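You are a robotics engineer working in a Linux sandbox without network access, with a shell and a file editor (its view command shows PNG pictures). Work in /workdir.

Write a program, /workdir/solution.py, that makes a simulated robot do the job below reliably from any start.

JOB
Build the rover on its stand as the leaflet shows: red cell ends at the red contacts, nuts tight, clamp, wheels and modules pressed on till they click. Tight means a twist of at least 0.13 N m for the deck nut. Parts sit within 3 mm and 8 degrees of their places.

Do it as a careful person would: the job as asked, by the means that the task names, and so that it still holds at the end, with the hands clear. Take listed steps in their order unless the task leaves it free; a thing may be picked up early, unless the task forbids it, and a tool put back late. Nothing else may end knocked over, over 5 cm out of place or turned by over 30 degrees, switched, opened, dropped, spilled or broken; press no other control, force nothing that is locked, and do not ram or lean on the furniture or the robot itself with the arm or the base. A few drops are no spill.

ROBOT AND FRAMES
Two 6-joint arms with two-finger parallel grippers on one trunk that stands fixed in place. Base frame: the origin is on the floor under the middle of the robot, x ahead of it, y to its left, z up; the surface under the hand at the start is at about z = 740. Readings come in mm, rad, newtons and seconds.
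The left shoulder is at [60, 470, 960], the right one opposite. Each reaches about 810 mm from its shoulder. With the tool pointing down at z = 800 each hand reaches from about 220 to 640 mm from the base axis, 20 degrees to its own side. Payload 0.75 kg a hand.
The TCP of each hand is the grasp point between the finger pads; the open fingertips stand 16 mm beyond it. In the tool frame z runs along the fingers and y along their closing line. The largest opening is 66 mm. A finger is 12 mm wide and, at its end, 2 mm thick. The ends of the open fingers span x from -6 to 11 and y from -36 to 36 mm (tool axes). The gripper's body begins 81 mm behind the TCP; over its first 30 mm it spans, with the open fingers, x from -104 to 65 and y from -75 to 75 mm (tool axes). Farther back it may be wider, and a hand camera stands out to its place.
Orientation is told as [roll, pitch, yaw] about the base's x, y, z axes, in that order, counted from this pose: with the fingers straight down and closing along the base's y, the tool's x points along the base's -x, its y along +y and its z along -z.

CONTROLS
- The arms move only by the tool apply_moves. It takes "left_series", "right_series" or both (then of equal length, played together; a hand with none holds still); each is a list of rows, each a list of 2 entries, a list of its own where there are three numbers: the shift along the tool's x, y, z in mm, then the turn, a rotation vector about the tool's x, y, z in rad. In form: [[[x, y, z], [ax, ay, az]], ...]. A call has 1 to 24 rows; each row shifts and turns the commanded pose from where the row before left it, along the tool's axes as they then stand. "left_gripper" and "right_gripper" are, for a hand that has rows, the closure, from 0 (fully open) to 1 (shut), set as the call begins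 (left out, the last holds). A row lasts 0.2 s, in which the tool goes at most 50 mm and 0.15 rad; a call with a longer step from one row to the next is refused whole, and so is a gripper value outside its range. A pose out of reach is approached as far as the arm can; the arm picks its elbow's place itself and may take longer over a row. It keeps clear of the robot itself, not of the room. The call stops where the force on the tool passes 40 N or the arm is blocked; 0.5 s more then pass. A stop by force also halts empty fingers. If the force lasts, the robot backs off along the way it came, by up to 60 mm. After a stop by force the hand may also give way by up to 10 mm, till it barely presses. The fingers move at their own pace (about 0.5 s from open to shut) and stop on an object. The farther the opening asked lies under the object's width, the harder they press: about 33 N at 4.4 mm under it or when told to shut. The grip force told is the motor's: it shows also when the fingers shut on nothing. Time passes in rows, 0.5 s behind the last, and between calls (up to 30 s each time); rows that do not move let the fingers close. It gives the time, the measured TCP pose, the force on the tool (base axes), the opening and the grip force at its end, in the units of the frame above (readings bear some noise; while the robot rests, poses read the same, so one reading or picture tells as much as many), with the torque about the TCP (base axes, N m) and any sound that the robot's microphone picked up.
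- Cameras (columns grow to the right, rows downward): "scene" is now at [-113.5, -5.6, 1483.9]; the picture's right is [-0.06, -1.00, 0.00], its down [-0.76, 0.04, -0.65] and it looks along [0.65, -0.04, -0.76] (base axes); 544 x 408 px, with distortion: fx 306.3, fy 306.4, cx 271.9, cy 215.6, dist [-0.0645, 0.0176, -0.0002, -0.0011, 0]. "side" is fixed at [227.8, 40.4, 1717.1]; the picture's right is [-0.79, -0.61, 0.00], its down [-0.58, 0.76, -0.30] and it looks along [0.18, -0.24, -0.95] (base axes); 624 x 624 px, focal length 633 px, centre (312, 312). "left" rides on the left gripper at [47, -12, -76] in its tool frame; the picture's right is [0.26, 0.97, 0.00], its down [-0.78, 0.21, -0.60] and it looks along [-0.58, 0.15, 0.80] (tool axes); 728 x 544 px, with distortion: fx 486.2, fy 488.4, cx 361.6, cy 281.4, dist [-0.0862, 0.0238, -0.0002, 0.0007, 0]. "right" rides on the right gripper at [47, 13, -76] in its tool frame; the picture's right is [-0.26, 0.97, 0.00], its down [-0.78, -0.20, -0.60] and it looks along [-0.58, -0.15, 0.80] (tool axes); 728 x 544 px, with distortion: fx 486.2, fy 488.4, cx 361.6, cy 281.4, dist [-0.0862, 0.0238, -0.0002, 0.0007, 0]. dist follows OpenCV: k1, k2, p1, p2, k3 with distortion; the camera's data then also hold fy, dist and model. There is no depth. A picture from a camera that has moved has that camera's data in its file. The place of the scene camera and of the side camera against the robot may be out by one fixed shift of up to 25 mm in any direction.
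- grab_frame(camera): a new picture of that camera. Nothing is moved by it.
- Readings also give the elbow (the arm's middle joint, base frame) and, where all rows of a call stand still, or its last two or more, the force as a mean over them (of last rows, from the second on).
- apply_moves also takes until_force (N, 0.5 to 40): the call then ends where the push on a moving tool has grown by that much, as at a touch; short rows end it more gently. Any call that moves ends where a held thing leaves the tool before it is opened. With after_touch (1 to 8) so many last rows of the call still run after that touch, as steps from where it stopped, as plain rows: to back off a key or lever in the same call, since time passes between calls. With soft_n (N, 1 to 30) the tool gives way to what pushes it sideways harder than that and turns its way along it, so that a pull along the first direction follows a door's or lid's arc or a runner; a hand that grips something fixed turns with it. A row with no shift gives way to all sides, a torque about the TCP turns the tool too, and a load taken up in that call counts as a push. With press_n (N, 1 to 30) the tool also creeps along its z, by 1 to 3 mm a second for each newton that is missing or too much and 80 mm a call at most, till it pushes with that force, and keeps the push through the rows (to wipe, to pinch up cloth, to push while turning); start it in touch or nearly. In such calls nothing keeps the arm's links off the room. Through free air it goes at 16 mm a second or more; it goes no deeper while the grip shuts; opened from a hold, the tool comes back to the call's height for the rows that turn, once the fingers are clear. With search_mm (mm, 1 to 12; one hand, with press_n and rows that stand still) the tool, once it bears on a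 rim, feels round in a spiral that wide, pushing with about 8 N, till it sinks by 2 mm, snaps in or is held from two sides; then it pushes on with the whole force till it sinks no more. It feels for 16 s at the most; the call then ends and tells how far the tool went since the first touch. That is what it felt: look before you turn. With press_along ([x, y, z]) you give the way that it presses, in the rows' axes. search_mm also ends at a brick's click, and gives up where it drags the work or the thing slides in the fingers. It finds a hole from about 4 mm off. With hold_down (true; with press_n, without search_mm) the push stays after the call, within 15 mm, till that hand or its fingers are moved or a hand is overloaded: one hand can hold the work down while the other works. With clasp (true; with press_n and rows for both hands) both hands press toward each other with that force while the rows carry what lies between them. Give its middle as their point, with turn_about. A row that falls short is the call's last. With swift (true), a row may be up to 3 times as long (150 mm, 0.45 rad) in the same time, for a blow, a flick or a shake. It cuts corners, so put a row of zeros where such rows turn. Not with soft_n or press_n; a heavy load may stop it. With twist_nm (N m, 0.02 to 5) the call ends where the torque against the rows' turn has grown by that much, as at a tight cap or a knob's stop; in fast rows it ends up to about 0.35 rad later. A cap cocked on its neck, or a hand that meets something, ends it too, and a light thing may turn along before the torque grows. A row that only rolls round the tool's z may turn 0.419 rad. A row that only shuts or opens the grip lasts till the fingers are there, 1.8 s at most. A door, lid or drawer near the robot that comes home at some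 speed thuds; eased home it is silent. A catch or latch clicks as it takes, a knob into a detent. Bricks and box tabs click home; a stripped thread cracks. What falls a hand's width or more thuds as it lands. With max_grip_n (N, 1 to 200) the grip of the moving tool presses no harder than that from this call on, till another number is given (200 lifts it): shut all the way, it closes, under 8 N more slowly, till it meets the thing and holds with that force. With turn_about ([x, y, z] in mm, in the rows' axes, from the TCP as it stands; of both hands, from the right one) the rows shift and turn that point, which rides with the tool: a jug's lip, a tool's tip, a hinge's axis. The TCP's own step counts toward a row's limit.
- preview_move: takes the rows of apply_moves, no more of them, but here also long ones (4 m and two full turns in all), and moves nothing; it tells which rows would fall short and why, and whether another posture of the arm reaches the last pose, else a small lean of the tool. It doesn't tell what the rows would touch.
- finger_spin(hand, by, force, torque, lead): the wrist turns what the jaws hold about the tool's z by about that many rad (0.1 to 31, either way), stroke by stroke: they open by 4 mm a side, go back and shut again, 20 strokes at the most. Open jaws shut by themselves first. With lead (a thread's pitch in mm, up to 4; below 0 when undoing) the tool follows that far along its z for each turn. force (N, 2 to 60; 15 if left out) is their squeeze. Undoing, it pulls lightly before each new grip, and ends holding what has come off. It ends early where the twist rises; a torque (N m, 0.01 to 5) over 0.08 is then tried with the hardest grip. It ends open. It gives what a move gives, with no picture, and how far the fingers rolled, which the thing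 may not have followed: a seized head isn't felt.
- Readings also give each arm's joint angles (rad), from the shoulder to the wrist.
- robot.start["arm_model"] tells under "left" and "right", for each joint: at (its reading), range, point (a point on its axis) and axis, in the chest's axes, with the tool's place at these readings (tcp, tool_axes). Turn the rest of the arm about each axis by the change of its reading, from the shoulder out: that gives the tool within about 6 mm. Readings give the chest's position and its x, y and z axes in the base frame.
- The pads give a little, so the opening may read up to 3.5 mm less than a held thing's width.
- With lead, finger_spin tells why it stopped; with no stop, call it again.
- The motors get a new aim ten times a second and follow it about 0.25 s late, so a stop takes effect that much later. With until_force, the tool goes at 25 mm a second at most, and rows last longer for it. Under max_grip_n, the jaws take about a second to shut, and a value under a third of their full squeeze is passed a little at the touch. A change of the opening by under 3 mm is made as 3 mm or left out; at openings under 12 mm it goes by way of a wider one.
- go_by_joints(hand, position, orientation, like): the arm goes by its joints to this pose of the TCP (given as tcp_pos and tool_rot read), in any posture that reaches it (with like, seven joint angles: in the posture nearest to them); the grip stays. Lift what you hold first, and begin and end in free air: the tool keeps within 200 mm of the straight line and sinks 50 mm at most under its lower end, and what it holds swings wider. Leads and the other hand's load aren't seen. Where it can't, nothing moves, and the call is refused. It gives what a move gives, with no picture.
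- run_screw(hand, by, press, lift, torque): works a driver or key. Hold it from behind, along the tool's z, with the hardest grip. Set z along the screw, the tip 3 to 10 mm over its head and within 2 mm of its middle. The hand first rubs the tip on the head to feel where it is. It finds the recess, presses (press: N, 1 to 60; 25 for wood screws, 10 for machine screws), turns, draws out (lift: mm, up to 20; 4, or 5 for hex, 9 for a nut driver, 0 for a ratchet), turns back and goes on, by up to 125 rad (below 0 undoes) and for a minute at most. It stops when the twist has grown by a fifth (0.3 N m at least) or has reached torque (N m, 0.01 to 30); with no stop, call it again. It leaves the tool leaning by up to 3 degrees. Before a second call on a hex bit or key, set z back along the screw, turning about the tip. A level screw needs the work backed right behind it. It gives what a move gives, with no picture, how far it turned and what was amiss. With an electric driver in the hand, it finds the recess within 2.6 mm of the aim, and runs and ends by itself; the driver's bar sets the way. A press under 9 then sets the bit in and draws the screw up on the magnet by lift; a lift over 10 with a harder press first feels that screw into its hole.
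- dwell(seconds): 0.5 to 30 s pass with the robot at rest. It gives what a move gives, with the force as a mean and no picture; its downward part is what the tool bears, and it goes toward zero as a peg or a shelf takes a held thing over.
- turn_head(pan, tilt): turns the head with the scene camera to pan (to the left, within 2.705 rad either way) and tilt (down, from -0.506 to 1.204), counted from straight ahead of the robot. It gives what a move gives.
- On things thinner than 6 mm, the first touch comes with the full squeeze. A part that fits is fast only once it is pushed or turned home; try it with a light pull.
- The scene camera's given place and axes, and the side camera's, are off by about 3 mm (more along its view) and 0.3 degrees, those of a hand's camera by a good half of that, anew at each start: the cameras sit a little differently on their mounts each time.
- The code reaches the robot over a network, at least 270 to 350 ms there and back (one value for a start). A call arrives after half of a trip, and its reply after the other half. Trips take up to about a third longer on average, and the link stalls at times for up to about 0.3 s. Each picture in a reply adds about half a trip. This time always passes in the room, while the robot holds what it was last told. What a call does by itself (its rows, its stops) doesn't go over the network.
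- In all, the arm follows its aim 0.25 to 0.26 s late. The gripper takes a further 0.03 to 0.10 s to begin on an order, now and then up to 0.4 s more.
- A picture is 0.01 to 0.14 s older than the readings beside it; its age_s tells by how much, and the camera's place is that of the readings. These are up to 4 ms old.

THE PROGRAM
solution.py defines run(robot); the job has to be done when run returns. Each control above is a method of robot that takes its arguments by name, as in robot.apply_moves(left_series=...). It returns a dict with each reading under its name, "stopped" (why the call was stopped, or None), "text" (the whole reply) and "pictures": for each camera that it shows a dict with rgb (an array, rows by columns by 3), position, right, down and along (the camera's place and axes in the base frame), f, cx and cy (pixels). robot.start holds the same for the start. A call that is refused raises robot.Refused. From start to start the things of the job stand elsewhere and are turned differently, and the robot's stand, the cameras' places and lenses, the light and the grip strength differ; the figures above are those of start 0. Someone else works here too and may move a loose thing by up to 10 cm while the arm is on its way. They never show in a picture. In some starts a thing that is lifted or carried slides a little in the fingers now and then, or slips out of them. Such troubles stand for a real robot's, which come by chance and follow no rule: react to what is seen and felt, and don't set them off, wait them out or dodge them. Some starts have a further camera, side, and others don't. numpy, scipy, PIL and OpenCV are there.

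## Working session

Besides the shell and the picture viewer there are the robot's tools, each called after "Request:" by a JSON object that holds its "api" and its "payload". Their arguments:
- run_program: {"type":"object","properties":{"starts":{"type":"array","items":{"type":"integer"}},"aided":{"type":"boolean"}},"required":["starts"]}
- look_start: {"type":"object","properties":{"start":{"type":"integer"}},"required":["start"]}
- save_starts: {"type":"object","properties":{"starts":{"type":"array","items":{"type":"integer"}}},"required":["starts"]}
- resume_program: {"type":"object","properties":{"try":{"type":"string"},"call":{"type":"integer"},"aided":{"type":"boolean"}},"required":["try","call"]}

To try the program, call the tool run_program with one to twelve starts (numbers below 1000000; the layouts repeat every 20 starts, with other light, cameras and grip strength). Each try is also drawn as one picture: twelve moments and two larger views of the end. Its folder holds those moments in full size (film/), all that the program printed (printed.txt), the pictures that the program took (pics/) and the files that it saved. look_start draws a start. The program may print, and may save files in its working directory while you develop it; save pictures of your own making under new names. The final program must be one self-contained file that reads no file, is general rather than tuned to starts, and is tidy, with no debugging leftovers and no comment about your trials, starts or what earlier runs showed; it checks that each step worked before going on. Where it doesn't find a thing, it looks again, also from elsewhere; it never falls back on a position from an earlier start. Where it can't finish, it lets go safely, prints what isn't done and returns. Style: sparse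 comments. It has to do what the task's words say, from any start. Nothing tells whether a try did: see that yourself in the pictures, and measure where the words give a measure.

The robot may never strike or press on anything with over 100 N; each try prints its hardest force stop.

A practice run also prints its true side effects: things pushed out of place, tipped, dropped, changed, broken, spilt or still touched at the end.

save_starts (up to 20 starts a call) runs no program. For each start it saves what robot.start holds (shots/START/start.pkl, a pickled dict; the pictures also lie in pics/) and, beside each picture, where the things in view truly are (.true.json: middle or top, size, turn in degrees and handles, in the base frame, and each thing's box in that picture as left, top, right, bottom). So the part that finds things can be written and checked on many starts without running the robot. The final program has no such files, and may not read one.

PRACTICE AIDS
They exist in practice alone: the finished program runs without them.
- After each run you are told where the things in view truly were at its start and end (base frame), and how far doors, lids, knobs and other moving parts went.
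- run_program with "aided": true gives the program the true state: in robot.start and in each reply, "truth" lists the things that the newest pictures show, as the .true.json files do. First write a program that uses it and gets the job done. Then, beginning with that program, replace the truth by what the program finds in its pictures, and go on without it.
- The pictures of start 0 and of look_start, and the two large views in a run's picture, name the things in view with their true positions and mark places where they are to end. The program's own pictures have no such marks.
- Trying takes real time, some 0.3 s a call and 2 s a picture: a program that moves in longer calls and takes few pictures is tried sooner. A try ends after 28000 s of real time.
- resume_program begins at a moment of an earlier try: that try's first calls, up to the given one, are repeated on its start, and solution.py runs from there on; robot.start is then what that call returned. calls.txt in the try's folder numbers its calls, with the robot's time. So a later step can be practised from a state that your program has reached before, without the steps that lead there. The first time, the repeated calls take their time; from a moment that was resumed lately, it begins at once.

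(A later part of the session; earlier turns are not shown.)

```bash
cd /workdir && cat src/a_geom.py src/b_shape.py src/e_kit.py
```

```text
"""Builds the rover kit on its stand.

The station and the parts are described by boxes and cylinders. Their edges are fitted to the hand
cameras' pictures, which gives the true pose of the hand and of every part in the station's frame.
Lengths are in mm, angles in rad.
"""
import itertools
import re
from collections import namedtuple
from functools import lru_cache

import cv2
import numpy as np
from scipy.linalg import block_diag
from scipy.spatial import ConvexHull
from scipy.spatial.transform import Rotation

cv2.setNumThreads(1)
PI = np.pi
EX, EY, EZ = np.eye(3)
DOWN, ORIGIN = np.diag([-1., 1., -1.]), np.eye(4)


class Trouble(Exception):
    """A step did not work out."""


class Stopped(Trouble):
    """The robot ended a move by itself."""


# ---------------------------------------------------------------- geometry

def rx(a):
    c, s = np.cos(a), np.sin(a)
    return np.array([[1, 0, 0], [0, c, -s], [0, s, c]])


def ry(a):
    c, s = np.cos(a), np.sin(a)
    return np.array([[c, 0, s], [0, 1, 0], [-s, 0, c]])


def rz(a):
    c, s = np.cos(a), np.sin(a)
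    return np.array([[c, -s, 0], [s, c, 0], [0, 0, 1]])


def pose(p=(0, 0, 0), R=None):
    T = np.eye(4)
    T[:3, 3] = p
    if R is not None:
        T[:3, :3] = R
    return T


def inv(T):
    return pose(-T[:3, :3].T @ T[:3, 3], T[:3, :3].T)


def apply(T, P):
    return np.asarray(P, float) @ T[:3, :3].T + T[:3, 3]


def shifted(T, d):
    return pose(T[:3, 3] + d, T[:3, :3])


def spun(T, a, pivot):
    """Poses turned about upright axes through pivots."""
    out = pose(R=rz(a)) @ T
    out[..., :3, 3] += pivot - pivot @ rz(a).T
    return out


def norm(v):
    return np.linalg.norm(v, axis=-1)


def unit(v):
    return v / np.maximum(norm(v), 1e-9)[..., None]


def wrap(a, period=2 * PI):
    return (a + period / 2) % period - period / 2


def rotation(v):
    return cv2.Rodrigues(np.asarray(v, float))[0]


def rotvec(R):
    return Rotation.from_matrix(R).as_rotvec()


def step(d):
    """Pose of a small motion [shift, rotation vector]."""
    return pose(d[:3], rotation(d[3:]))


def change(A, B):
    """The motion, in A's axes, that takes A to B."""
    D = inv(A) @ B
    return np.r_[D[:3, 3], rotvec(D[:3, :3])]


def blend(A, B, f):
    return A @ step(change(A, B) * f)


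def adjoint(T):
    """Carries a small motion from T's own axes to those that T is given in."""
    R = T[:3, :3]
    return np.block([[R, np.cross(T[:3, 3], R.T).T], [np.zeros((3, 3)), R]])


def spread(shift, turn):
    return np.diag(np.r_[np.ones(3) * shift, np.ones(3) * turn] ** 2)


def sliding(shift, lever):
    """Covariance of a level slide."""
    return spread([shift, shift, .01], [1e-5, 1e-5, shift / lever])


def heading(v):
    return np.arctan2(v[1], v[0])


def angle(a, b):
    return np.arccos(np.clip(unit(np.asarray(a, float)) @ unit(np.asarray(b, float)), -1, 1))


def swing(a, b):
    """The least rotation that takes direction a to direction b."""
    axis = np.cross(a, b)
    if norm(axis) < 1e-6:
        axis = np.cross(a, EX if abs(a[0]) < .9 else EY)
    return rotation(unit(axis) * angle(a, b))


# ---------------------------------------------------------------- shapes

BOX, ROD, LINE = range(3)
AXES = {'x': ry(PI / 2), 'y': rx(-PI / 2), 'z': np.eye(3)}


def box(x, y, z, colour, turn=0.):
    lo, hi = np.sort([x, y, z], axis=1).T
    return [(BOX, (lo + hi) / 2, rz(turn), (hi - lo) / 2, colour)]


def rod(at, span, radius, colour, axis='z'):
    """A cylinder along an axis; `at` holds its two other coordinates."""
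    centre = np.insert(np.array(at, float), 'xyz'.index(axis), np.mean(span))
    return [(ROD, centre, AXES[axis], np.array([radius, radius, abs(span[1] - span[0]) / 2]), colour)]


def plate(x, y, z, r, colour):
    inner_x, inner_y = (x[0] + r, x[1] - r), (y[0] + r, y[1] - r)
    corners = [rod(at, z, r, colour)[0] for at in itertools.product(inner_x, inner_y)]
    return box(inner_x, y, z, colour) + box(x, inner_y, z, colour) + corners


def turned(solids, R):
    return [(kind, R @ centre, R @ axes, half, colour) for kind, centre, axes, half, colour in solids]


def line(a, b, z, colour):
    a, b = np.array([*a, z], float), np.array([*b, z], float)
    return [(LINE, (a + b) / 2, rz(heading(b - a)), np.array([norm(b - a) / 2, 0, 0]), colour)]


def outline(x, y, colour, corner=6):
    return sum([line((u, y[0] + corner), (u, y[1] - corner), 0, colour) for u in x]
               + [line((x[0] + corner, v), (x[1] - corner, v), 0, colour) for v in y], [])


class Shape:
    """A union of solids, with points sampled along their bevelled edges. Blunt solids have no edges to go by."""
    PITCH = 1.2

    def __init__(self, solids, blunt=(), bevel=0.):
        self.kind, self.centre, self.axes, self.half, self.colour = (np.array(c) for c in zip(*solids, *blunt))
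        self.sharp = np.arange(len(self.kind)) < len(solids)
        rows = [np.c_[np.full(len(e), i), np.arange(len(e)), e]
                for i in range(len(solids)) for e in self._edges(self.kind[i], self.half[i])]
        rows = np.vstack(rows)
        self.owner, self.rank = rows[:, 0].astype(int), rows[:, 1].astype(int)
        axes, self.bevel = self.axes[self.owner], np.minimum(bevel, .3 * self.half.min(1))[self.owner]
        self.points = self.centre[self.owner] + np.einsum('nij,nj->ni', axes, rows[:, 2:5])
        self.along, self.face_a, self.face_b = (np.einsum('nij,nj->ni', axes, rows[:, k:k + 3]) for k in (5, 8, 11))
        P = np.vstack([self.corners(i) for i in range(len(self.kind))])
        self.hull = P[ConvexHull(P).vertices]

    def corners(self, i):
        rim = [(np.cos(t), np.sin(t)) for t in np.arange(24) * PI / 12]
        outline_ = rim if self.kind[i] == ROD else itertools.product((-1, 1), (-1, 1))
        return np.array([(x, y, z) for x, y in outline_ for z in (-1, 1)]) * self.half[i] @ self.axes[i].T + self.centre[i]

    def _run(self, half):
        n = int((2 * half - .8) / self.PITCH)
        return (np.arange(n) - (n - 1) / 2) * self.PITCH

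    def _edges(self, kind, h):
        def pack(*columns):
            return np.hstack(np.broadcast_arrays(*columns))
        eye = np.eye(3)
        if kind == LINE:
            yield pack(np.outer(self._run(h[0]), EX), EX, EZ, EZ)
        elif kind == BOX:
            for k, a, b in itertools.product(range(3), (-1, 1), (-1, 1)):
                u, v = a * eye[k - 1], b * eye[k - 2]
                if h[k] > 1.1:
                    yield pack(np.outer(self._run(h[k]), eye[k]) + (u + v) * h, eye[k], u, v)
        else:
            t = np.linspace(0, 2 * PI, max(12, int(2 * PI * h[0] / self.PITCH)), endpoint=False)
            out = np.c_[np.cos(t), np.sin(t), 0 * t]
            for end in (-1, 1) if h[2] > .1 else (1,):
                yield pack(out * h[0] + end * h[2] * EZ, np.cross(EZ, out), out, end * EZ)

    def edges(self, eye):
        """Points, tangents, owners and ranks of the edges that face an eye, and how their bevels shift them."""
        a, b = (((eye - self.points) * face).sum(1) for face in (self.face_a, self.face_b))
        share = np.where(np.minimum(a, b) > 0, .5, (a > b) == (a + b > 0))[:, None]
        inset = -self.bevel[:, None] * (share * self.face_a + (1 - share) * self.face_b)
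        found = [[column[np.maximum(a, b) > 0] for column in (self.points, self.along, self.owner, self.rank, inset)]]
        for i in np.flatnonzero(self.sharp & (self.kind == ROD) & (self.half[:, 2] > 1.1)):
            e, r = (eye - self.centre[i]) @ self.axes[i], self.half[i, 0]
            if norm(e[:2]) > 1.5 * r:
                run = self._run(self.half[i, 2])
                for side in (-1, 1):
                    t = heading(e) + side * np.arccos(r / norm(e[:2]))
                    P = (np.outer(run, EZ) + [r * np.cos(t), r * np.sin(t), 0]) @ self.axes[i].T + self.centre[i]
                    found.append((P, 0 * P + self.axes[i][:, 2], np.full(len(P), i), np.arange(len(P)), 0 * P))
        return [np.concatenate(c) for c in zip(*found)]


class Scene:
    """Placed shapes, for casting rays and measuring clearances."""

    def __init__(self, bodies):
        columns = []
        for n, (shape, T) in enumerate(bodies):
            k = shape.kind != LINE
            columns.append((shape.kind[k], apply(T, shape.centre[k]), T[:3, :3] @ shape.axes[k], shape.half[k],
                            shape.colour[k], np.full(k.sum(), n), np.flatnonzero(k)))
        self.kind, self.centre, self.axes, self.half, self.colour, self.body, self.index = (
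            np.concatenate(c) for c in zip(*columns))
        self.radius = norm(self.half)

    def cast(self, eye, rays):
        """Range, solid (-1: none) and surface normal of the first hit of unit rays."""
        to = self.centre - eye
        ray, solid = np.nonzero(rays @ to.T > np.where(norm(to) > self.radius, np.sqrt(
            np.maximum((to ** 2).sum(1) - self.radius ** 2, 0)), -1e9))
        o = np.einsum('nji,nj->ni', self.axes, -to)[solid]
        d = np.einsum('nji,nj->ni', self.axes[solid], rays[ray])
        d[np.abs(d) < 1e-9] = 1e-9
        h, round_ = self.half[solid], self.kind[solid] == ROD
        near, far = -o / d - h / np.abs(d), -o / d + h / np.abs(d)
        a, b = d[:, 0] ** 2 + d[:, 1] ** 2, o[:, 0] * d[:, 0] + o[:, 1] * d[:, 1]
        root = b * b - a * (o[:, 0] ** 2 + o[:, 1] ** 2 - h[:, 0] ** 2)
        root = np.sign(root) * np.sqrt(np.abs(root))
        near[round_, :2], far[round_, :2] = ((-b - root) / a)[round_, None], ((-b + root) / a)[round_, None]
        t = near.max(1)
        hits = np.flatnonzero((t < far.min(1)) & (t > 0))
        hits = hits[np.argsort(-t[hits])]
        first = np.full(len(rays), -1)
        first[ray[hits]] = hits
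        met = first >= 0
        k = first[met]
        face = near[k].argmax(1)
        n = -np.eye(3)[face] * np.sign(d[k])
        wall = round_[k] & (face < 2)
        n[wall] = unit((o[k] + d[k] * t[k, None]) * [1, 1, 0])[wall]
        reach, which, normal = np.full(len(rays), 1e4), np.full(len(rays), -1), np.tile(EZ, (len(rays), 1))
        reach[met], which[met], normal[met] = t[k], solid[k], np.einsum('nij,nj->ni', self.axes[solid[k]], n)
        return reach, which, normal

    def distance(self, P, limit=30.):
        """Distance of each point from the nearest solid (negative inside), up to a limit."""
        gap = (P ** 2).sum(1)[:, None] - 2 * P @ self.centre.T + (self.centre ** 2).sum(1)
        point, solid = np.nonzero(gap < (self.radius + limit) ** 2)
        q = np.einsum('nji,nj->ni', self.axes[solid], P[point] - self.centre[solid])
        round_ = self.kind[solid] == ROD
        q[round_, 0] = norm(q[round_, :2])
        q = np.abs(q) - self.half[solid]
        q[round_, 1] = -1e3
        out = np.full(len(P), float(limit))
        np.minimum.at(out, point, norm(np.maximum(q, 0)) + np.minimum(q.max(1), 0))
        return out


# ---------------------------------------------------------------- the kit

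GREY, GREEN, BLUE, RED, BLACK = (147, 149, 152), (83, 121, 102), (58, 88, 140), (188, 64, 60), (40, 40, 42)
WHITE, GOLD, STEEL, CREAM = (215, 213, 208), (200, 165, 80), (215, 215, 210), (222, 220, 212)
YELLOW, ORANGE, BRASS, PURPLE = (222, 182, 55), (225, 150, 58), (200, 165, 90), (85, 60, 130)
BOARD, NAVY, SLATE, DARK, CHIP = (55, 110, 77), (25, 45, 55), (45, 75, 115), (52, 50, 51), (60, 61, 65)
BOTH = (-1, 1)
TABLE_Z, FLOOR_Z, MAT_X, MAT_Y = -8., 24.1, (-135.4, 133.4), 350.
STUDS = [(73.05, -34.), (73.05, 34.), (-73.05, -44.), (-73.05, 44.)]
CELL_SEATS = {-21.: -1, -57.: 1}
HOLDER = (19., -308.4)


def around(middle, half):
    return middle - half, middle + half


def disc(at, z, radius, colour):
    return rod(at, around(z, .04), radius, colour)


def socket(x, y, height, wall=2.):
    long_x = (x[0] - wall, x[1] + wall)
    return sum([box(long_x, (v, v + s * wall), (0, height), DARK) + box((u, u + s * wall), y, (0, height), DARK)
                for u, v, s in zip(x, y, BOTH)], [])


def stud(at, base):
    return rod(at, (53.7 - base, 65.3 - base), 2.45, STEEL) + rod(at, (65.3 - base, 67.2 - base), 1.3, STEEL)


def mat_solids():
    s = plate(MAT_X, around(0, MAT_Y), (TABLE_Z, 0), 10, GREY) + outline((-132.4, 130.1), around(0, 346.4), GOLD)
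    fields = [(85.8, 112.1, -220.1, -110.5), (72.9, 109.3, -330.3, -294.7), (-4.3, 64.1, -267.3, -201.6),
              (.9, 33.2, -336.5, -280.7), (-114.4, -32, -277.3, -193.4), (47, 123.2, 111.2, 189.2),
              (-120.4, -82.1, 258.5, 322.2), (-120.4, -82.1, 195.5, 235.2)]
    for side in BOTH:
        fields += [(-51.2, 21.2, *around(side * 146.2, 26)), (-115.2, -62.9, *around(side * 142.1, 19.9))]
        for way in BOTH:
            s += box(around(-89 + way * 19.1, 2.4), around(side * 142.2, 11), (0, 4), DARK)
            s += rod((30.1 + way * 21, -234.3 + side * 19), (0, 14), 2.2, (110, 110, 105))
            for x in (65.2, 105.2):
                s += box(around(x + way * 10.9, 2.3), around(150.2 + side * 24, 4), (0, 5.8), DARK)
    s += sum([box(around(x, 4), around(275, 39.5), (0, 12.2), DARK) for x in (-28.5, 70)], [])
    s += socket(around(HOLDER[0], 5), around(HOLDER[1], 11), 7, 3)
    return s + sum([outline(f[:2], f[2:], WHITE) for f in fields], [])


def chassis_solids():
    z = FLOOR_Z
    s = plate((-83, 83), (-55, 55), (20.1, z), 8.4, BLUE) + plate((38.05, 50.05), (-18, 18), (z, 45.3), 2, BLUE)
    for x in (1., 69.1):
        s += rod((x, 0), (z, 29), 2.6, STEEL) + disc((x, 0), z, 4.1, BLACK)
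    for at in STUDS:
        s += rod(at, (z, 53.7), 2.35, BLUE) + stud(at, 0)
    for g in BOTH:
        s += box((-5.4, -2.5), (g * 26.5, g * 53.7), (z, 32.4), BLUE)
        s += box((58.5, 61.5), (g * 26.5, g * 53.7), (z, 32.4), BLUE)
        s += box((-2.5, 58.5), (g * 26.5, g * 29.6), (z, 37), BLUE)
        s += box((-2.5, 58.5), (g * 50.4, g * 53.7), (z, 29.2), BLUE)
        s += rod((44.05, g * 12), (45.3, 52.5), 2.4, BLUE)
        for x, red in CELL_SEATS.items():
            s += box(around(x, 12), (g * 33.1, g * 36.2), (z, 38.9), RED if g == red else BLACK)
            for way in BOTH:
                s += box(around(x + way * 10.9, 1.3), (g * 19, g * 29), (z, 34.4), BLUE)
    return s


def deck_solids():
    s = plate((-83, 83), (-55, 55), (-2, 0), 8, BOARD) + box(around(45, 3.6), around(-42.2, 3.6), (0, 1), CHIP)
    s += rod((-1, 0), (0, 22.1), 7.8, NAVY) + disc((-1, 0), 22.1, 7, WHITE)
    s += rod((-9, -34), (0, 4.9), 10, DARK) + disc((-9, -34), 4.9, 7.4, BOARD)
    for x, y, half_x, half_y, height in ((54.5, 0, 2.9, 21.4, 4.3), (31.5, 0, 2.9, 25.4, 4.3), (1.5, 33, 2.9, 9.4, 4.3),
                                         (-19.5, 33, 2.9, 13.4, 4.3), (-61, 0, 4.4, 10.4, 5.8)):
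        s += socket(around(x, half_x), around(y, half_y), height)
    return s + sum([disc(at, 0, 3.1, DARK) for at in STUDS], [])


def module_solids(half_x, half_y, rows, long_row, short_row, colour):
    return (plate(around(0, half_x), around(0, half_y), (-1.5, 0), 1.5, colour)
            + box(around(-rows, 2.5), around(0, long_row), (-13.5, -1.5), DARK)
            + box(around(rows, 2.5), around(0, short_row), (-13.5, -1.5), DARK))


class Kind:
    """A sort of part. A round one has its axis along z.

    rests: the part's directions that can point up when it lies on the table; the usual ones first.
    pinches: middle, closing direction and width of each way to hold it; the weak ones only serve to carry it.
    flips: turns that leave it as it was.
    """

    def __init__(self, name, shape, colour, rests, pinches, flips=(), round_=False, weak=()):
        self.name, self.shape, self.colour, self.round = name, shape, colour, round_
        self.rests = [unit(np.array(r, float)) for r in rests]
        self.pinches, self.firm, self.flips = [*pinches, *weak], len(pinches), [np.eye(3), *flips]
        self.size, self.girth = norm(shape.hull).max(), np.median(np.ptp(shape.hull, axis=0))

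    def alike(self, T, spins=24):
        """The poses that put the part just where T does."""
        turns = [np.eye(3)]
        if self.round:
            level = heading(T[2, :2]) if norm(T[2, :2]) > .02 else -heading(T[:2, 0]) * np.sign(T[2, 2])
            turns = [rz(level + a) for a in np.arange(spins) * 2 * PI / spins]
        return np.array([T @ pose(R=R @ F) for R in turns for F in self.flips])

    def nearest(self, T, like):
        """The pose alike to T that is turned least from another."""
        poses = [T @ pose(R=F) for F in self.flips]
        if self.round:
            poses = [pose(P[:3, 3], swing(like[:3, 2], P[:3, 2]) @ like[:3, :3]) for P in poses]
        return max(poses, key=lambda P: np.trace(P[:3, :3].T @ like[:3, :3]))

    def levelled(self, T):
        """The pose turned the least so that the part can rest in it."""
        rest = max([F @ r for r in self.rests for F in self.flips], key=lambda r: r @ T[2, :3])
        if self.round and abs(rest[2]) < .99:
            rest = rz(heading(T[2, :2])) @ rest
        return pose(T[:3, 3], swing(T[:3, :3] @ rest, EZ) @ T[:3, :3])

    def off(self, T, goal):
        """Distance and angle between two poses of the part."""
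        d = change(self.nearest(goal, T), T)
        return norm(d[:3]), norm(d[3:])


MAT, CHASSIS = Shape(mat_solids()), Shape(chassis_solids())
STATION = Shape(mat_solids() + chassis_solids())
TABLE = Shape(box((-203, 600), (-900, 900), (-38, TABLE_Z), GREEN))
BENCH = Shape(mat_solids() + chassis_solids(), box((-200, 165), (-430, 430), (-20, TABLE_Z), GREEN))
STAND = Shape(box((-42, 77), (-45, 45), (0, 20), BLACK))
SURROUNDS = Shape([(BOX, np.array([165., 0, TABLE_Z]) + ry(.3) @ [80, 0, 170], ry(.3), np.array([80., 250, 170]), WHITE)]
                  + box((168, 330), (255, 600), (TABLE_Z, 45), DARK) + box((200, 330), (-600, -255), (TABLE_Z, 45), DARK))

BODY = Kind('chassis', CHASSIS, BLUE, [EZ], [((*at, 33), EX, 4.7) for at in STUDS[2:]])
MOTOR = Kind('motor', Shape(box((-26, 14), (-10, 10), (-11, 11), YELLOW) + rod((0, 0), (-17.3, -8), 4.9, YELLOW, 'y')
                            + rod((0, 0), (-27.8, -16), 3, WHITE, 'y'),
                            rod((0, 0), (-42.3, -26), 9.9, STEEL, 'x') + rod((0, 0), (-46.2, -42.3), 9.9, DARK, 'x'), 1.2),
             YELLOW, [EZ, -EZ, -EY], [((x, 0, z), EY, 20) for x in (-12, -2) for z in (-7.5, -5, 0, 5, 7.5)]
             + [((-18, 0, 0), EZ, 22)])
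WHEEL = Kind('wheel', Shape(rod((0, 0), (-8, 8), 25.9, DARK) + disc((0, 0), 8, 20, CREAM) + disc((0, 0), -8, 20, CREAM)
                            + disc((0, 0), 8.05, 4, GREY) + disc((0, 0), -8.05, 7, (235, 130, 85)), bevel=1.5),
             DARK, [EX, EZ, -EZ], [((0, 0, 0), EY, 51.5)], round_=True)
CELL = Kind('cell', Shape(rod((0, 0), (-32.3, 21), 9, ORANGE) + rod((0, 0), (21, 32.3), 9, RED)
                          + disc((0, 0), 32.3, 4.2, STEEL) + disc((0, 0), -32.3, 6.9, STEEL)),
            ORANGE, [EX, EZ, -EZ], [((0, 0, z), EY, 18) for z in (0, -8, 8)], round_=True)
CLAMP = Kind('clamp', Shape(plate((-7.05, 7.05), (-49.1, 49.1), (-5, 5), 3.4, CREAM)
                            + sum([disc((0, 12 * s), 5 * t, 2.9, DARK) for s in BOTH for t in BOTH], [])),
             CREAM, [EZ, EX], [((0, y, 0), EX, 14.1) for y in (0, -14, 14)] + [((0, 0, 0), EZ, 10)],
             [rx(PI), ry(PI), rz(PI)], weak=[((0, 34 * s, 0), EX, 14.1) for s in BOTH])
SPACER = Kind('spacer', Shape(rod((0, 0), (-17, 17), 6.5, BRASS) + sum([disc((0, 0), 17 * s, 3.3, (45, 30, 8)) for s in BOTH], [])),
              BRASS, [EZ, EX], [((0, 0, z), EY, 13) for z in (4, 10)], [rx(PI)], True)
NUT = Kind('nut', Shape(rod((0, 0), (-4.1, 4.1), 10.9, DARK) + rod((0, 0), (-8, -4.1), 6.5, DARK)
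                        + sum([disc((0, 0), z, 2.8, (42, 32, 12)) for z in (-8, 4.1)], []), bevel=1.),
           DARK, [EZ, -EZ, EX], [((0, 0, z), EY, 21.8) for z in (0, 2)], round_=True)
DECK = Kind('deck', Shape(deck_solids()), BOARD, [EZ], [((-1, 0, 13), rz(a)[:, 0], 15.8) for a in np.arange(12) * PI / 12])
CONTROLLER = Kind('controller', Shape(
    module_solids(14, 26, 11.5, 25, 21, PURPLE) + box((-3.7, 3.7), (17, 25), (0, 3.2), STEEL)
    + box((-6.4, 6.4), (-24, -14.2), (0, 2.5), STEEL) + box(around(0, 4.4), around(2, 4.4), (0, 1), CHIP, PI / 4)),
    PURPLE, [EZ, -EZ, EX, -EX], [((0, 0, -3.5), EX, 28), ((0, 0, -1), EY, 52)])
DRIVER = Kind('driver', Shape(module_solids(13, 14, 10.5, 13, 9, RED) + box((-6.4, 6.4), (-2.5, 10.5), (0, 8.3), DARK)
                              + rod((0, -9), (0, 7), 2.9, WHITE)),
              RED, [EZ, EX, -EX, EY, -EY, -EZ], [((0, 0, -3.5), EX, 26), ((0, 0, -1), EY, 28)])
SOUNDER = Kind('sounder', Shape(rod((0, 0), (-6, 6), 11, CREAM) + rod((0, 0), (-11.5, -5), 6.9, DARK)
                                + disc((0, 0), 6, 6, GOLD) + disc((0, 0), 6.05, 1.8, DARK), bevel=1.),
               CREAM, [EZ, EX, -EZ], [((0, 0, 0), EY, 22)], round_=True)
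RANGE = Kind('range sensor', Shape(turned(plate((-11, 11), (-22.5, 22.5), (-1.6, 0), 1.8, SLATE), ry(PI / 2))
                                   + box((-7.4, .6), (-10, 10), (-25, -11), DARK)
                                   + sum([rod((13 * s, 0), (-11, -1.6), 8, STEEL, 'x') for s in BOTH], [])),
             SLATE, [EX, -EX, EZ], [((-.8, 0, 2), EY, 45)])
```

```bash
cd /workdir && cat src/h_bench.py src/i_work.py
```

```text
# ---------------------------------------------------------------- looking and moving about

KIT = {DECK: 1, MOTOR: 2, CELL: 2, CONTROLLER: 1, DRIVER: 1, WHEEL: 2, RANGE: 1, CLAMP: 1, SOUNDER: 1, SPACER: 4, NUT: 4}
FRAME = Shape(box((-300, 185), (-700, 700), (700, 840), DARK) + sum([rod((60, 470 * s), (840, 1000), 95, DARK) for s in BOTH], []))


class Bench:
    """The two hands, and the things on the table as far as they have been seen."""

    def __init__(self, rig):
        self.rig, self.parts, self.views, self.active = rig, [], [], None
        self.finder, self.chassis = Finder(), Part(BODY, ORIGIN)
        self.cells = np.array([(x, y, 5.) for x in np.arange(-185, 161, 15) for y in np.arange(-435, 436, 15)])
        self.hands, self.top, self._relief = [], self.chassis, (None, None)

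    def bodies(self, *but):
        held = {hand.load: hand.held for hand in self.hands if hand.load}
        return [(p.kind.shape, held.get(p, p.T)) for p in self.parts + [self.chassis] if p not in but]

    def relief(self, *but):
        base = self.hands[0].base
        frame = pose((base[:3, 3] / 8).round() * 8, rz(round(heading(base[:, 0]) / .03) * .03))
        bodies = [(shape, pose((T[:3, 3] * 2).round() / 2, rotation(rotvec(T[:3, :3]).round(2))))
                  for shape, T in self.bodies(*but, *[hand.load for hand in self.hands])]
        bodies += [(MAT, ORIGIN), (SURROUNDS, self.finder.table), (FRAME, frame)]
        key = b''.join(T.tobytes() for _, T in bodies)
        if key != self._relief[0]:
            self._relief = key, Relief(bodies)
        return self._relief[1]

    def begin(self):
        """Clears the head's view, finds the station, lets each hand find it too, and looks for the parts."""
        rig, start = self.rig, self.rig.robot.start
        self.hands = [Hand(arm, start['pictures'][arm.name], pose([-480, 0, -748])) for arm in rig.arms]
        for hand in self.hands:
            hand.arm.resume()
            hand.arm.slide([hand.idle], width=WIDEST)
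        for pan, tilt in ((0, .95), (-.3, .8), (.3, .8)):
            rig.call('turn_head', pan=pan, tilt=tilt)
            view = View(rig.picture('scene'))
            view.T = self.hands[0].base @ view.T
            station, score = rough_fit(BENCH, spread([100, 150, 3], [.005, .005, .25]), view)
            if score > .25:
                break
        else:
            raise Trouble('the station is not to be seen')
        for hand in self.hands:
            hand.base = inv(station) @ hand.base
        self.views = [self.find_station(hand, True) for hand in self.hands]
        seen_from = [hand.seen_at for hand in self.hands]
        self.survey()
        for hand, q in zip(self.hands, seen_from):
            hand.anchor = q, hand.tool(q)

    def find_station(self, hand, first=False):
        for k in range(5):
            self.turn_to(np.array([-20, hand.side * (70 - 20 * k), 0]), 290 - 15 * k, [hand], rz(2. * k) @ [.1 * k, 0, -1])
            view = self.look(hand, first)
            if view.sure:
                return view
        raise Trouble(f'the {hand.arm.name} hand does not find the station')

    def use(self, hand):
        """Sends the other hand out of the way."""
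        if self.active not in (None, hand):
            self.rest(self.active)
        self.active = hand

    def rest(self, hand):
        self.go(hand, hand.tool(hand.idle))

    def go(self, hand, tool, pace=45.):
        if hand.arm.lost:
            hand.arm.resume()
        hand.arm.slide(plan_route(hand, self.relief(), tool), pace)

    def turn_to(self, point, distance, hands=None, along=-EZ):
        hand, tool = plan_look(hands or self.hands, self.relief(), point, distance, along)
        self.use(hand)
        if hand.arm.width < WIDEST - 3:
            hand.arm.open_to(WIDEST)
        self.go(hand, tool)
        return hand

    def track(self, shape, T, cov, slip, view, others):
        """Fits a thing that mostly stays put but may have slid; tells also whether it has."""
        fit = Fit(shape, T, cov, [view], others)
        if fit.share < .5 and fit.count > 80:
            slid = Fit(shape, T, cov + slip, [view], others)
            if slid.share > max(.33, 1.25 * fit.share):
                return slid, True
        return fit, False

    def look(self, hand, first=False):
        """Takes a picture and finds from it where the hand truly is, and the rover, which has play on its stand."""
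        view = hand.view(self.rig.picture(hand.arm.name))
        others = self.bodies() + self.finder.fixed[1:]
        if first:
            T = rough_fit(BENCH, hand.doubt(), view)[0]
            for _ in range(4):
                fit = Fit(STATION, T, hand.doubt() / 20, [view], others, tries=3000)
                T = fit.T
        else:
            fit, slid = self.track(MAT, ORIGIN, hand.doubt(), sliding(5, 200), view, others)
            for each in self.hands * slid:
                each.unsettle(5.)
        view.sure, view.fit = fit.share > (.42 if first else .3) and fit.count > 30, [fit]
        if view.sure:
            hand.learn(view, fit.T, fit.info)
        if view.sure or not first:
            self.follow_rover(hand, view)
        return view

    def follow_rover(self, hand, view):
        top, doubt, play = self.top, hand.doubt(), sliding(.4, 70)
        A = adjoint(inv(top.T))
        fit, slid = self.track(top.kind.shape, top.T, A @ (doubt + play) @ A.T, sliding(2, 70), view,
                               self.bodies(top) + self.finder.fixed)
        view.fit.append(fit)
        if fit.count > 40 and fit.share > .25:
            play, seen, info = sliding(2, 70) if slid else play, fit.T @ inv(top.T), A.T @ fit.info @ A
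            error = step(doubt @ np.linalg.solve(doubt + play, change(ORIGIN, seen)))
            hand.learn(view, error, info @ np.linalg.inv(np.eye(6) + play @ info))
            motion = step(change(error, seen))
            for part in [self.chassis] + [p for p in self.parts if p.seat]:
                part.T = motion @ part.T

    def cover(self, views):
        """How well each cell of the table has been seen."""
        seen = np.zeros(len(self.cells))
        for view in views:
            sight_ = self.cells - view.T[:3, 3]
            shown = np.all([view.shows(view.project(self.cells + d)) for d in 14 * np.r_[np.eye(3), -np.eye(3)[:2]]], 0)
            seen += shown * np.clip(2.5 * -unit(sight_)[:, 2] - 1.1, 0, 1) * np.clip((420 - norm(sight_)) / 130, 0, 1)
        return seen

    def scan(self, need, views, most, slant, least=.1):
        """Looks at the table till its cells have been seen as often as needed."""
        near = np.exp(-.5 * (norm(self.cells[:, None] - self.cells) / 55) ** 2)
        aimed = np.zeros(len(self.cells))
        for _ in range(most):
            lack = near @ np.clip(need - self.cover(views), 0, 1) / near.sum(1).max() / (1 + 2 * aimed)
            if lack.max() < least:
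                break
            k = (lack * (1 + 3 * (self.cells[:, 1] * self.active.side > -60) * (lack > least))).argmax()
            aimed += near[k]
            hand = self.turn_to(self.cells[k], 235, along=rz(2.4 * len(views)) @ [slant, 0, -1])
            view = self.look(hand)
            if view.sure:
                views.append(view)
        return views

    def missing(self):
        return {kind: n for kind, count in KIT.items() if (n := count - sum(p.kind is kind for p in self.parts))}

    def recognise(self, views, least=.4):
        for view in views:
            self.finder.prepare(view, self.bodies())
        for kind, count in self.missing().items():
            self.parts += self.finder.search(kind, count, views, self.bodies(), least)

    def survey(self, kind=None):
        """Looks over the whole table, and again from elsewhere while parts (of a kind) are missing."""
        views, self.views = self.views, []
        for need, most, slant, least in ((1.1, 18, .2, .45), (2.2, 12, .45, .33), (3.3, 10, .6, .2)):
            self.recognise(self.scan(need, views, most, slant), least)
            if kind not in self.missing() if kind else not self.missing():
                break

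    def search_near(self, kind, place, views=()):
        """Looks for a part that is not where it was."""
        views, near = list(views), norm(self.cells - place * [1, 1, 0])
        for need, most in ((0, 0), (1.2 * (near < 45), 2), (1.5 * (near < 120), 5)):
            self.recognise(self.scan(need, views, most, .45, .02))
            if kind not in self.missing():
                return
        self.survey(kind)

    def review(self, part, view):
        """Corrects a lying part's pose by a new view; False if it isn't there."""
        finder, kind, others = self.finder, part.kind, self.bodies(part)
        finder.prepare(view, others)
        fit = Fit(kind.shape, part.T, spread(1., .025), [view], finder.fixed + others)
        stayed = finder.rate(kind, fit, [view]).merit > finder.FAINT and kind.off(fit.T, part.T)[0] < 2
        views = finder.showing(kind, part.T, part.views, 2) * int(stayed) + [view]
        for earlier in views[:-1]:
            finder.prepare(earlier, others)
        found = [finder.identify(kind, view, part.T[:3, 3], views, others)]
        found.append(finder.rate(kind, finder.settle(kind, part.T, views, others), views))
        found[-1].weight *= 1.15
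        best = max(found, key=lambda p: p.weight)
        note('review', kind.name, stayed, '%.2f' % best.merit, change(part.T, kind.nearest(best.T, part.T)))
        if best.merit < (finder.FAINT if stayed and best is found[-1] else finder.LEAST):
            return False
        T = kind.nearest(best.T, part.T)
        if kind is WHEEL:
            sides = [T, T @ pose(R=rx(PI))]
            T = max(sides, key=lambda T: sum(finder.evidence(v, *skin(kind.shape, T, v.T[:3, 3], 30)[:2]).sum() for v in views)
                    + 4 * T[:3, 2] @ part.T[:3, 2])
            note('sides', [[round(float(finder.evidence(v, *skin(kind.shape, T, v.T[:3, 3], 30)[:2]).sum())) for v in views] for T in sides], T[:3, 2])
        part.T = Fit(kind.shape, T, world_spread(T, [.25, .25, .1], .003), [view], finder.fixed + others).T
        part.views, part.merit = views, best.merit
        return True


# ---------------------------------------------------------------- handling parts

THREAD, LEAD = 5., .8 / 2 / PI


class Moved(Trouble):
    """A part is not where it was taken to be."""


class Seat:
    """A part's place on its host (None: the chassis).

    The part comes in against `way`. Its `tip` may first touch `entry` mm before its place, and it is past all rims
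    `inside` mm before it. It is pushed with up to `push` N, at a `slant` that keeps the rover from tipping. The
    `mark` is what it goes onto, as seen from the place. A nut stands `proud` by the thread still to be run down.
    """

    def __init__(self, kind, T, entry, tip, push, host=None, mark=None, way=EZ, slant=0 * EZ, inside=None):
        self.kind, self.T, self.entry, self.tip, self.push = kind, T, entry, tip, push
        self.host, self.mark, self.way, self.slant = host, mark, way, slant
        self.clicks, self.inside = push > 20, inside or max(entry - 2.5, .8)
        self.empty()

    def empty(self):
        self.part, self.done, self.proud = None, False, THREAD * (self.kind is NUT)


class Handler(Bench):
    """Takes parts up and lays them down."""

    def __init__(self, rig):
        super().__init__(rig)
        self.shunned = []

    def steer(self, hand, tool, point=(0, 0, 10), way=EZ, levers=(15, 15), free=True, force=0 * EZ):
        """One small move toward a tool pose; errors along a way count less."""
        R = hand.base[:3, :3]
        along = np.outer(way @ R, way @ R)
        across = np.eye(3) - along
        weights = block_diag(across + .4 * along, levers[0] * across + levers[1] * along)
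        hand.arm.nudge(hand.joints(tool), point, weights, free, force @ R)

    def glide(self, hand, tool, pace=12., free=True):
        """A straight move at an easy pace."""
        here, before = hand.tool(), hand.arm.q
        parts = np.linspace(0, 1, 2 + int(norm(tool[:3, 3] - here[:3, 3]) / 15))[1:]
        hand.arm.slide([hand.joints(blend(here, tool, f)) for f in parts], pace)
        if free:
            hand.arm.learn(before, True)

    def opening(self, part, tool, width):
        """A wide opening that still clears the things around."""
        relief = self.relief(part)
        for gap in (16, 12, 9, 7):
            if crowding(relief, tool[None], width, min(width + gap + 1, WIDEST))[0] < 0:
                return min(width + gap, WIDEST)
        return width + 5

    def back_off(self, hand, distance=45.):
        here = hand.tool()
        for lean in (0, .5, 1):
            tool = shifted(here, unit(-here[:3, 2] + lean * EZ) * distance)
            if strain(hand, tool[None])[0] < np.inf:
                return self.glide(hand, tool, 15., False)
        self.glide(hand, here @ pose([0, 0, -15]), free=False)

    def lose(self, part, views=()):
        """Forgets where a part is and looks for it."""
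        self.parts.remove(part)
        self.search_near(part.kind, part.T[:3, 3], views)
        raise Moved(f'the {part.kind.name} was not where it should be')

    def approach(self, hand, part, G, width):
        """Brings the hand near a grasp, with two looks on the way. It opens to at least a width."""
        planned = part.T
        self.use(hand)
        if hand.arm.width < WIDEST - 3:
            hand.arm.open_to(WIDEST, 1)
        for back in (min(part.kind.girth / 4, 14) + 65, 32):
            tool = part.T @ G @ pose([0, 0, -back])
            if back > 40:
                self.go(hand, tool if strain(hand, tool[None])[0] < np.inf else part.T @ G @ pose([0, 0, -40]))
            else:
                if crowding(self.relief(part), tool[None], WIDEST, WIDEST, 1)[0] > -2:
                    hand.arm.open_to(width, 1)
                self.glide(hand, tool, 20.)
            view = self.look(hand)
            if part.seat or part is self.chassis:
                continue
            if not self.review(part, view):
                self.shunned.append(part.T @ G)
                self.back_off(hand)
                self.lose(part, [view])
            distance, turn = part.kind.off(part.T, planned)
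            if distance > 6 or turn > .15:
                self.back_off(hand, 25)
                raise Moved(f'the {part.kind.name} lay otherwise')

    def seize(self, hand, part, g, twist=0.):
        """Shuts the fingers on a part. One that lies askew to them by a twist is squared as they close."""
        grasps, arm = grasps_of(part.kind), hand.arm
        G = inv(part.T) @ spun(part.T @ grasps.poses[g], twist, apply(part.T, grasps.middle[g]))
        width, least = grasps.width[g], gape(grasps.width[g], twist)
        self.approach(hand, part, G, max(least, width + 16))
        tool = part.T @ G
        if crowding(self.relief(part), tool[None], width, width + 4)[0] > 1.5:
            self.shunned.append(tool)
            raise Moved(f'no room round the {part.kind.name}')
        arm.open_to(self.opening(part, tool, least - 5), 1)
        self.glide(hand, tool @ pose([0, 0, -13]))
        for back in (8, 3.5, 0, 0, 0):
            if back or norm(change(hand.tool(), tool)[:3]) > .9:
                self.steer(hand, tool @ pose([0, 0, -back]), way=tool[:3, 2])
        note('at grasp', change(hand.tool(), tool), arm.force)
        arm.open_to(0, 4, max_grip_n=200)
        note('width', arm.width, width)
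        if not width - 5 < arm.width < width + 2:
            arm.open_to(max(arm.width, width) + 10)
            self.back_off(hand)
            self.shunned.append(tool)
            if part.seat or part is self.chassis:
                raise Moved(f'the {part.kind.name} was not caught')
            self.lose(part)

    def take_up(self, hand, part, g, twist=0.):
        """Grips a part and notes how it sits in the hand, squared and centred by the fingers."""
        self.seize(hand, part, g, twist)
        middle, closing, width = part.kind.pinches[grasps_of(part.kind).pinch[g]]
        grip = inv(hand.tool()) @ part.T
        R, centre = grip[:3, :3], apply(grip, middle)
        across = EY - R[:, 2] * R[1, 2] if part.kind.round or part.kind is DECK else R @ closing * np.sign(R[1] @ closing)
        R = swing(across, EY) @ R
        hand.load, hand.pinch = part, (centre * [1, 0, 1], width)
        hand.grip = hand.first_grip = pose(centre * [1, 0, 1] - R @ middle, R)

    def pick(self, part, move):
        hand, part.T = move.hand, move.start
        self.take_up(hand, part, move.grasp, move.twist)
        self.glide(hand, shifted(hand.tool(), EZ * max(25, self.relief().under(part.T[:3, 3], 3) + 12)), 8., False)

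    def feel_load(self, hand, view):
        """Finds in a view how the held part sits."""
        part, tool = hand.load, hand.tool()
        if hand.arm.width < hand.pinch[1] - 6:
            raise Stopped(f'the {part.kind.name} has left the fingers')
        others = self.finder.fixed + self.bodies(part)
        A = adjoint(inv(hand.first_grip) @ pose(hand.pinch[0]))
        firm, slid = (Fit(part.kind.shape, tool @ hand.first_grip, A @ cov @ A.T, [view], others, worth=60)
                      for cov in (spread([.6, .9, .6], [.006, .015, .006]), spread([3, 1, 3], [.012, .12, .012])))
        note('load', firm.count, '%.2f %.2f' % (firm.share, slid.share), *[np.linalg.solve(A, change(tool @ hand.first_grip, f.T)) * [1, 1, 1, 1e3, 1e3, 1e3] for f in (firm, slid)])
        if slid.share > 1.2 * firm.share + .04 + 4 / (slid.count + 1):
            firm, hand.first_grip = slid, inv(tool) @ slid.T
        hand.grip = inv(tool) @ firm.T

    def release(self, hand):
        part = hand.load
        part.T, part.views, hand.load = hand.held, [], None
        hand.arm.ease(wait=3, width=self.opening(part, hand.tool(), hand.pinch[1] - 2))
        self.back_off(hand, 40 + part.kind.girth / 4)
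        hand.arm.open_to(WIDEST, 1)

    def set_down(self, hand, T):
        """Lays the held part down, to take it anew."""
        part = hand.load
        self.go(hand, shifted(T, 28 * EZ) @ inv(hand.grip), 35.)
        self.feel_load(hand, self.look(hand))
        tool = T @ inv(hand.grip)
        self.glide(hand, shifted(tool, 8 * EZ))
        for height in (4, 1, -1.5):
            self.steer(hand, shifted(tool, height * EZ), free=height > 2)
        hand.arm.ease()
        self.release(hand)
        view = self.look(hand)
        if not self.review(part, view):
            self.lose(part, [view])

    def plan(self, part, goal, lift=30 * EZ, without=None):
        m = plan_carry(self.hands, self.relief(part, without), part.kind, part.T, goal, lift, self.shunned)
        note('plan', part.kind.name, *((m.hand.arm.name, m.final, plan_carry.note, m.twist, (m.start @ (G := grasps_of(part.kind).poses[m.grasp]))[:3, 2], (m.end @ G)[:3, 2], m.end[:3, 3], G[:3, 3]) if m else ()))
        return m

    def park(self, part):
        """Lays a part that is in the way on a free spot of the mat."""
        relief, kind = self.relief(), part.kind
        for spot in parking_spots(relief, kind, [part.T[:3, 3]], 4):
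            if move := self.plan(part, relief.dropped(kind.shape, pose(spot, kind.levelled(part.T)[:3, :3]))):
                self.pick(part, move)
                return self.set_down(move.hand, move.end)
        raise Trouble(f'the {kind.name} is in the way')

    def hold_in_place(self, part, way):
        """The hand and the grasp that are best to push a part along a way."""
        grasps = grasps_of(part.kind)
        options = [(hand, *grasps.costs(hand, part.T, self.relief(part), way)) for hand in self.hands]
        hand, costs, poses = min(options, key=lambda o: (o[1] + grasps.cost + grasps.weak).min())
        g = (costs + grasps.cost + grasps.weak).argmin()
        if costs[g] + grasps.weak[g] == np.inf:
            raise Trouble(f'no grasp reaches the {part.kind.name}')
        part.T = poses[g]
        return hand, g

    def haul(self, distance):
        """Slides the station along x, by the foot of one of the chassis's front studs."""
        way, force, moved = EX * np.sign(distance), 0., 0.
        hand, g = self.hold_in_place(self.chassis, distance * EX)
        self.seize(hand, self.chassis, g)
        start, trouble = hand.tool(), None
        try:
            while moved < abs(distance) - 2 and force < 32 and hand.arm.width > 1.5:
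                self.steer(hand, shifted(start, way * min(moved + 5, abs(distance))), way=way, free=False, force=force * way)
                before, moved = moved, (hand.tool() - start)[:3, 3] @ way
                force += 2.5 * (moved - before < 2)
                note('  haul', force, (hand.tool() - start)[:3, 3], change(start, hand.tool())[3:], hand.arm.force, hand.arm.width)
            hand.arm.ease()
        except Stopped as why:
            trouble = why
        slid = pose((start - hand.tool())[:3, 3] * [1, 1, 0])
        hand.arm.open_to(16)
        for each in self.hands:
            each.base = slid @ each.base
            each.unsettle(8.)
        self.back_off(hand, 55)
        for each in sorted(self.hands, key=lambda h: h is not hand):
            self.find_station(each)
        shift, self.finder.table = hand.drift() @ inv(self.finder.table), hand.drift()
        note('hauled', trouble, change(ORIGIN, shift), *[change(ORIGIN, h.drift()) for h in self.hands])
        for part in self.parts:
            x, y = part.T[:2, 3]
            if not (MAT_X[0] < x < MAT_X[1] and abs(y) < MAT_Y):
                part.T, part.views = shift @ part.T, []
```

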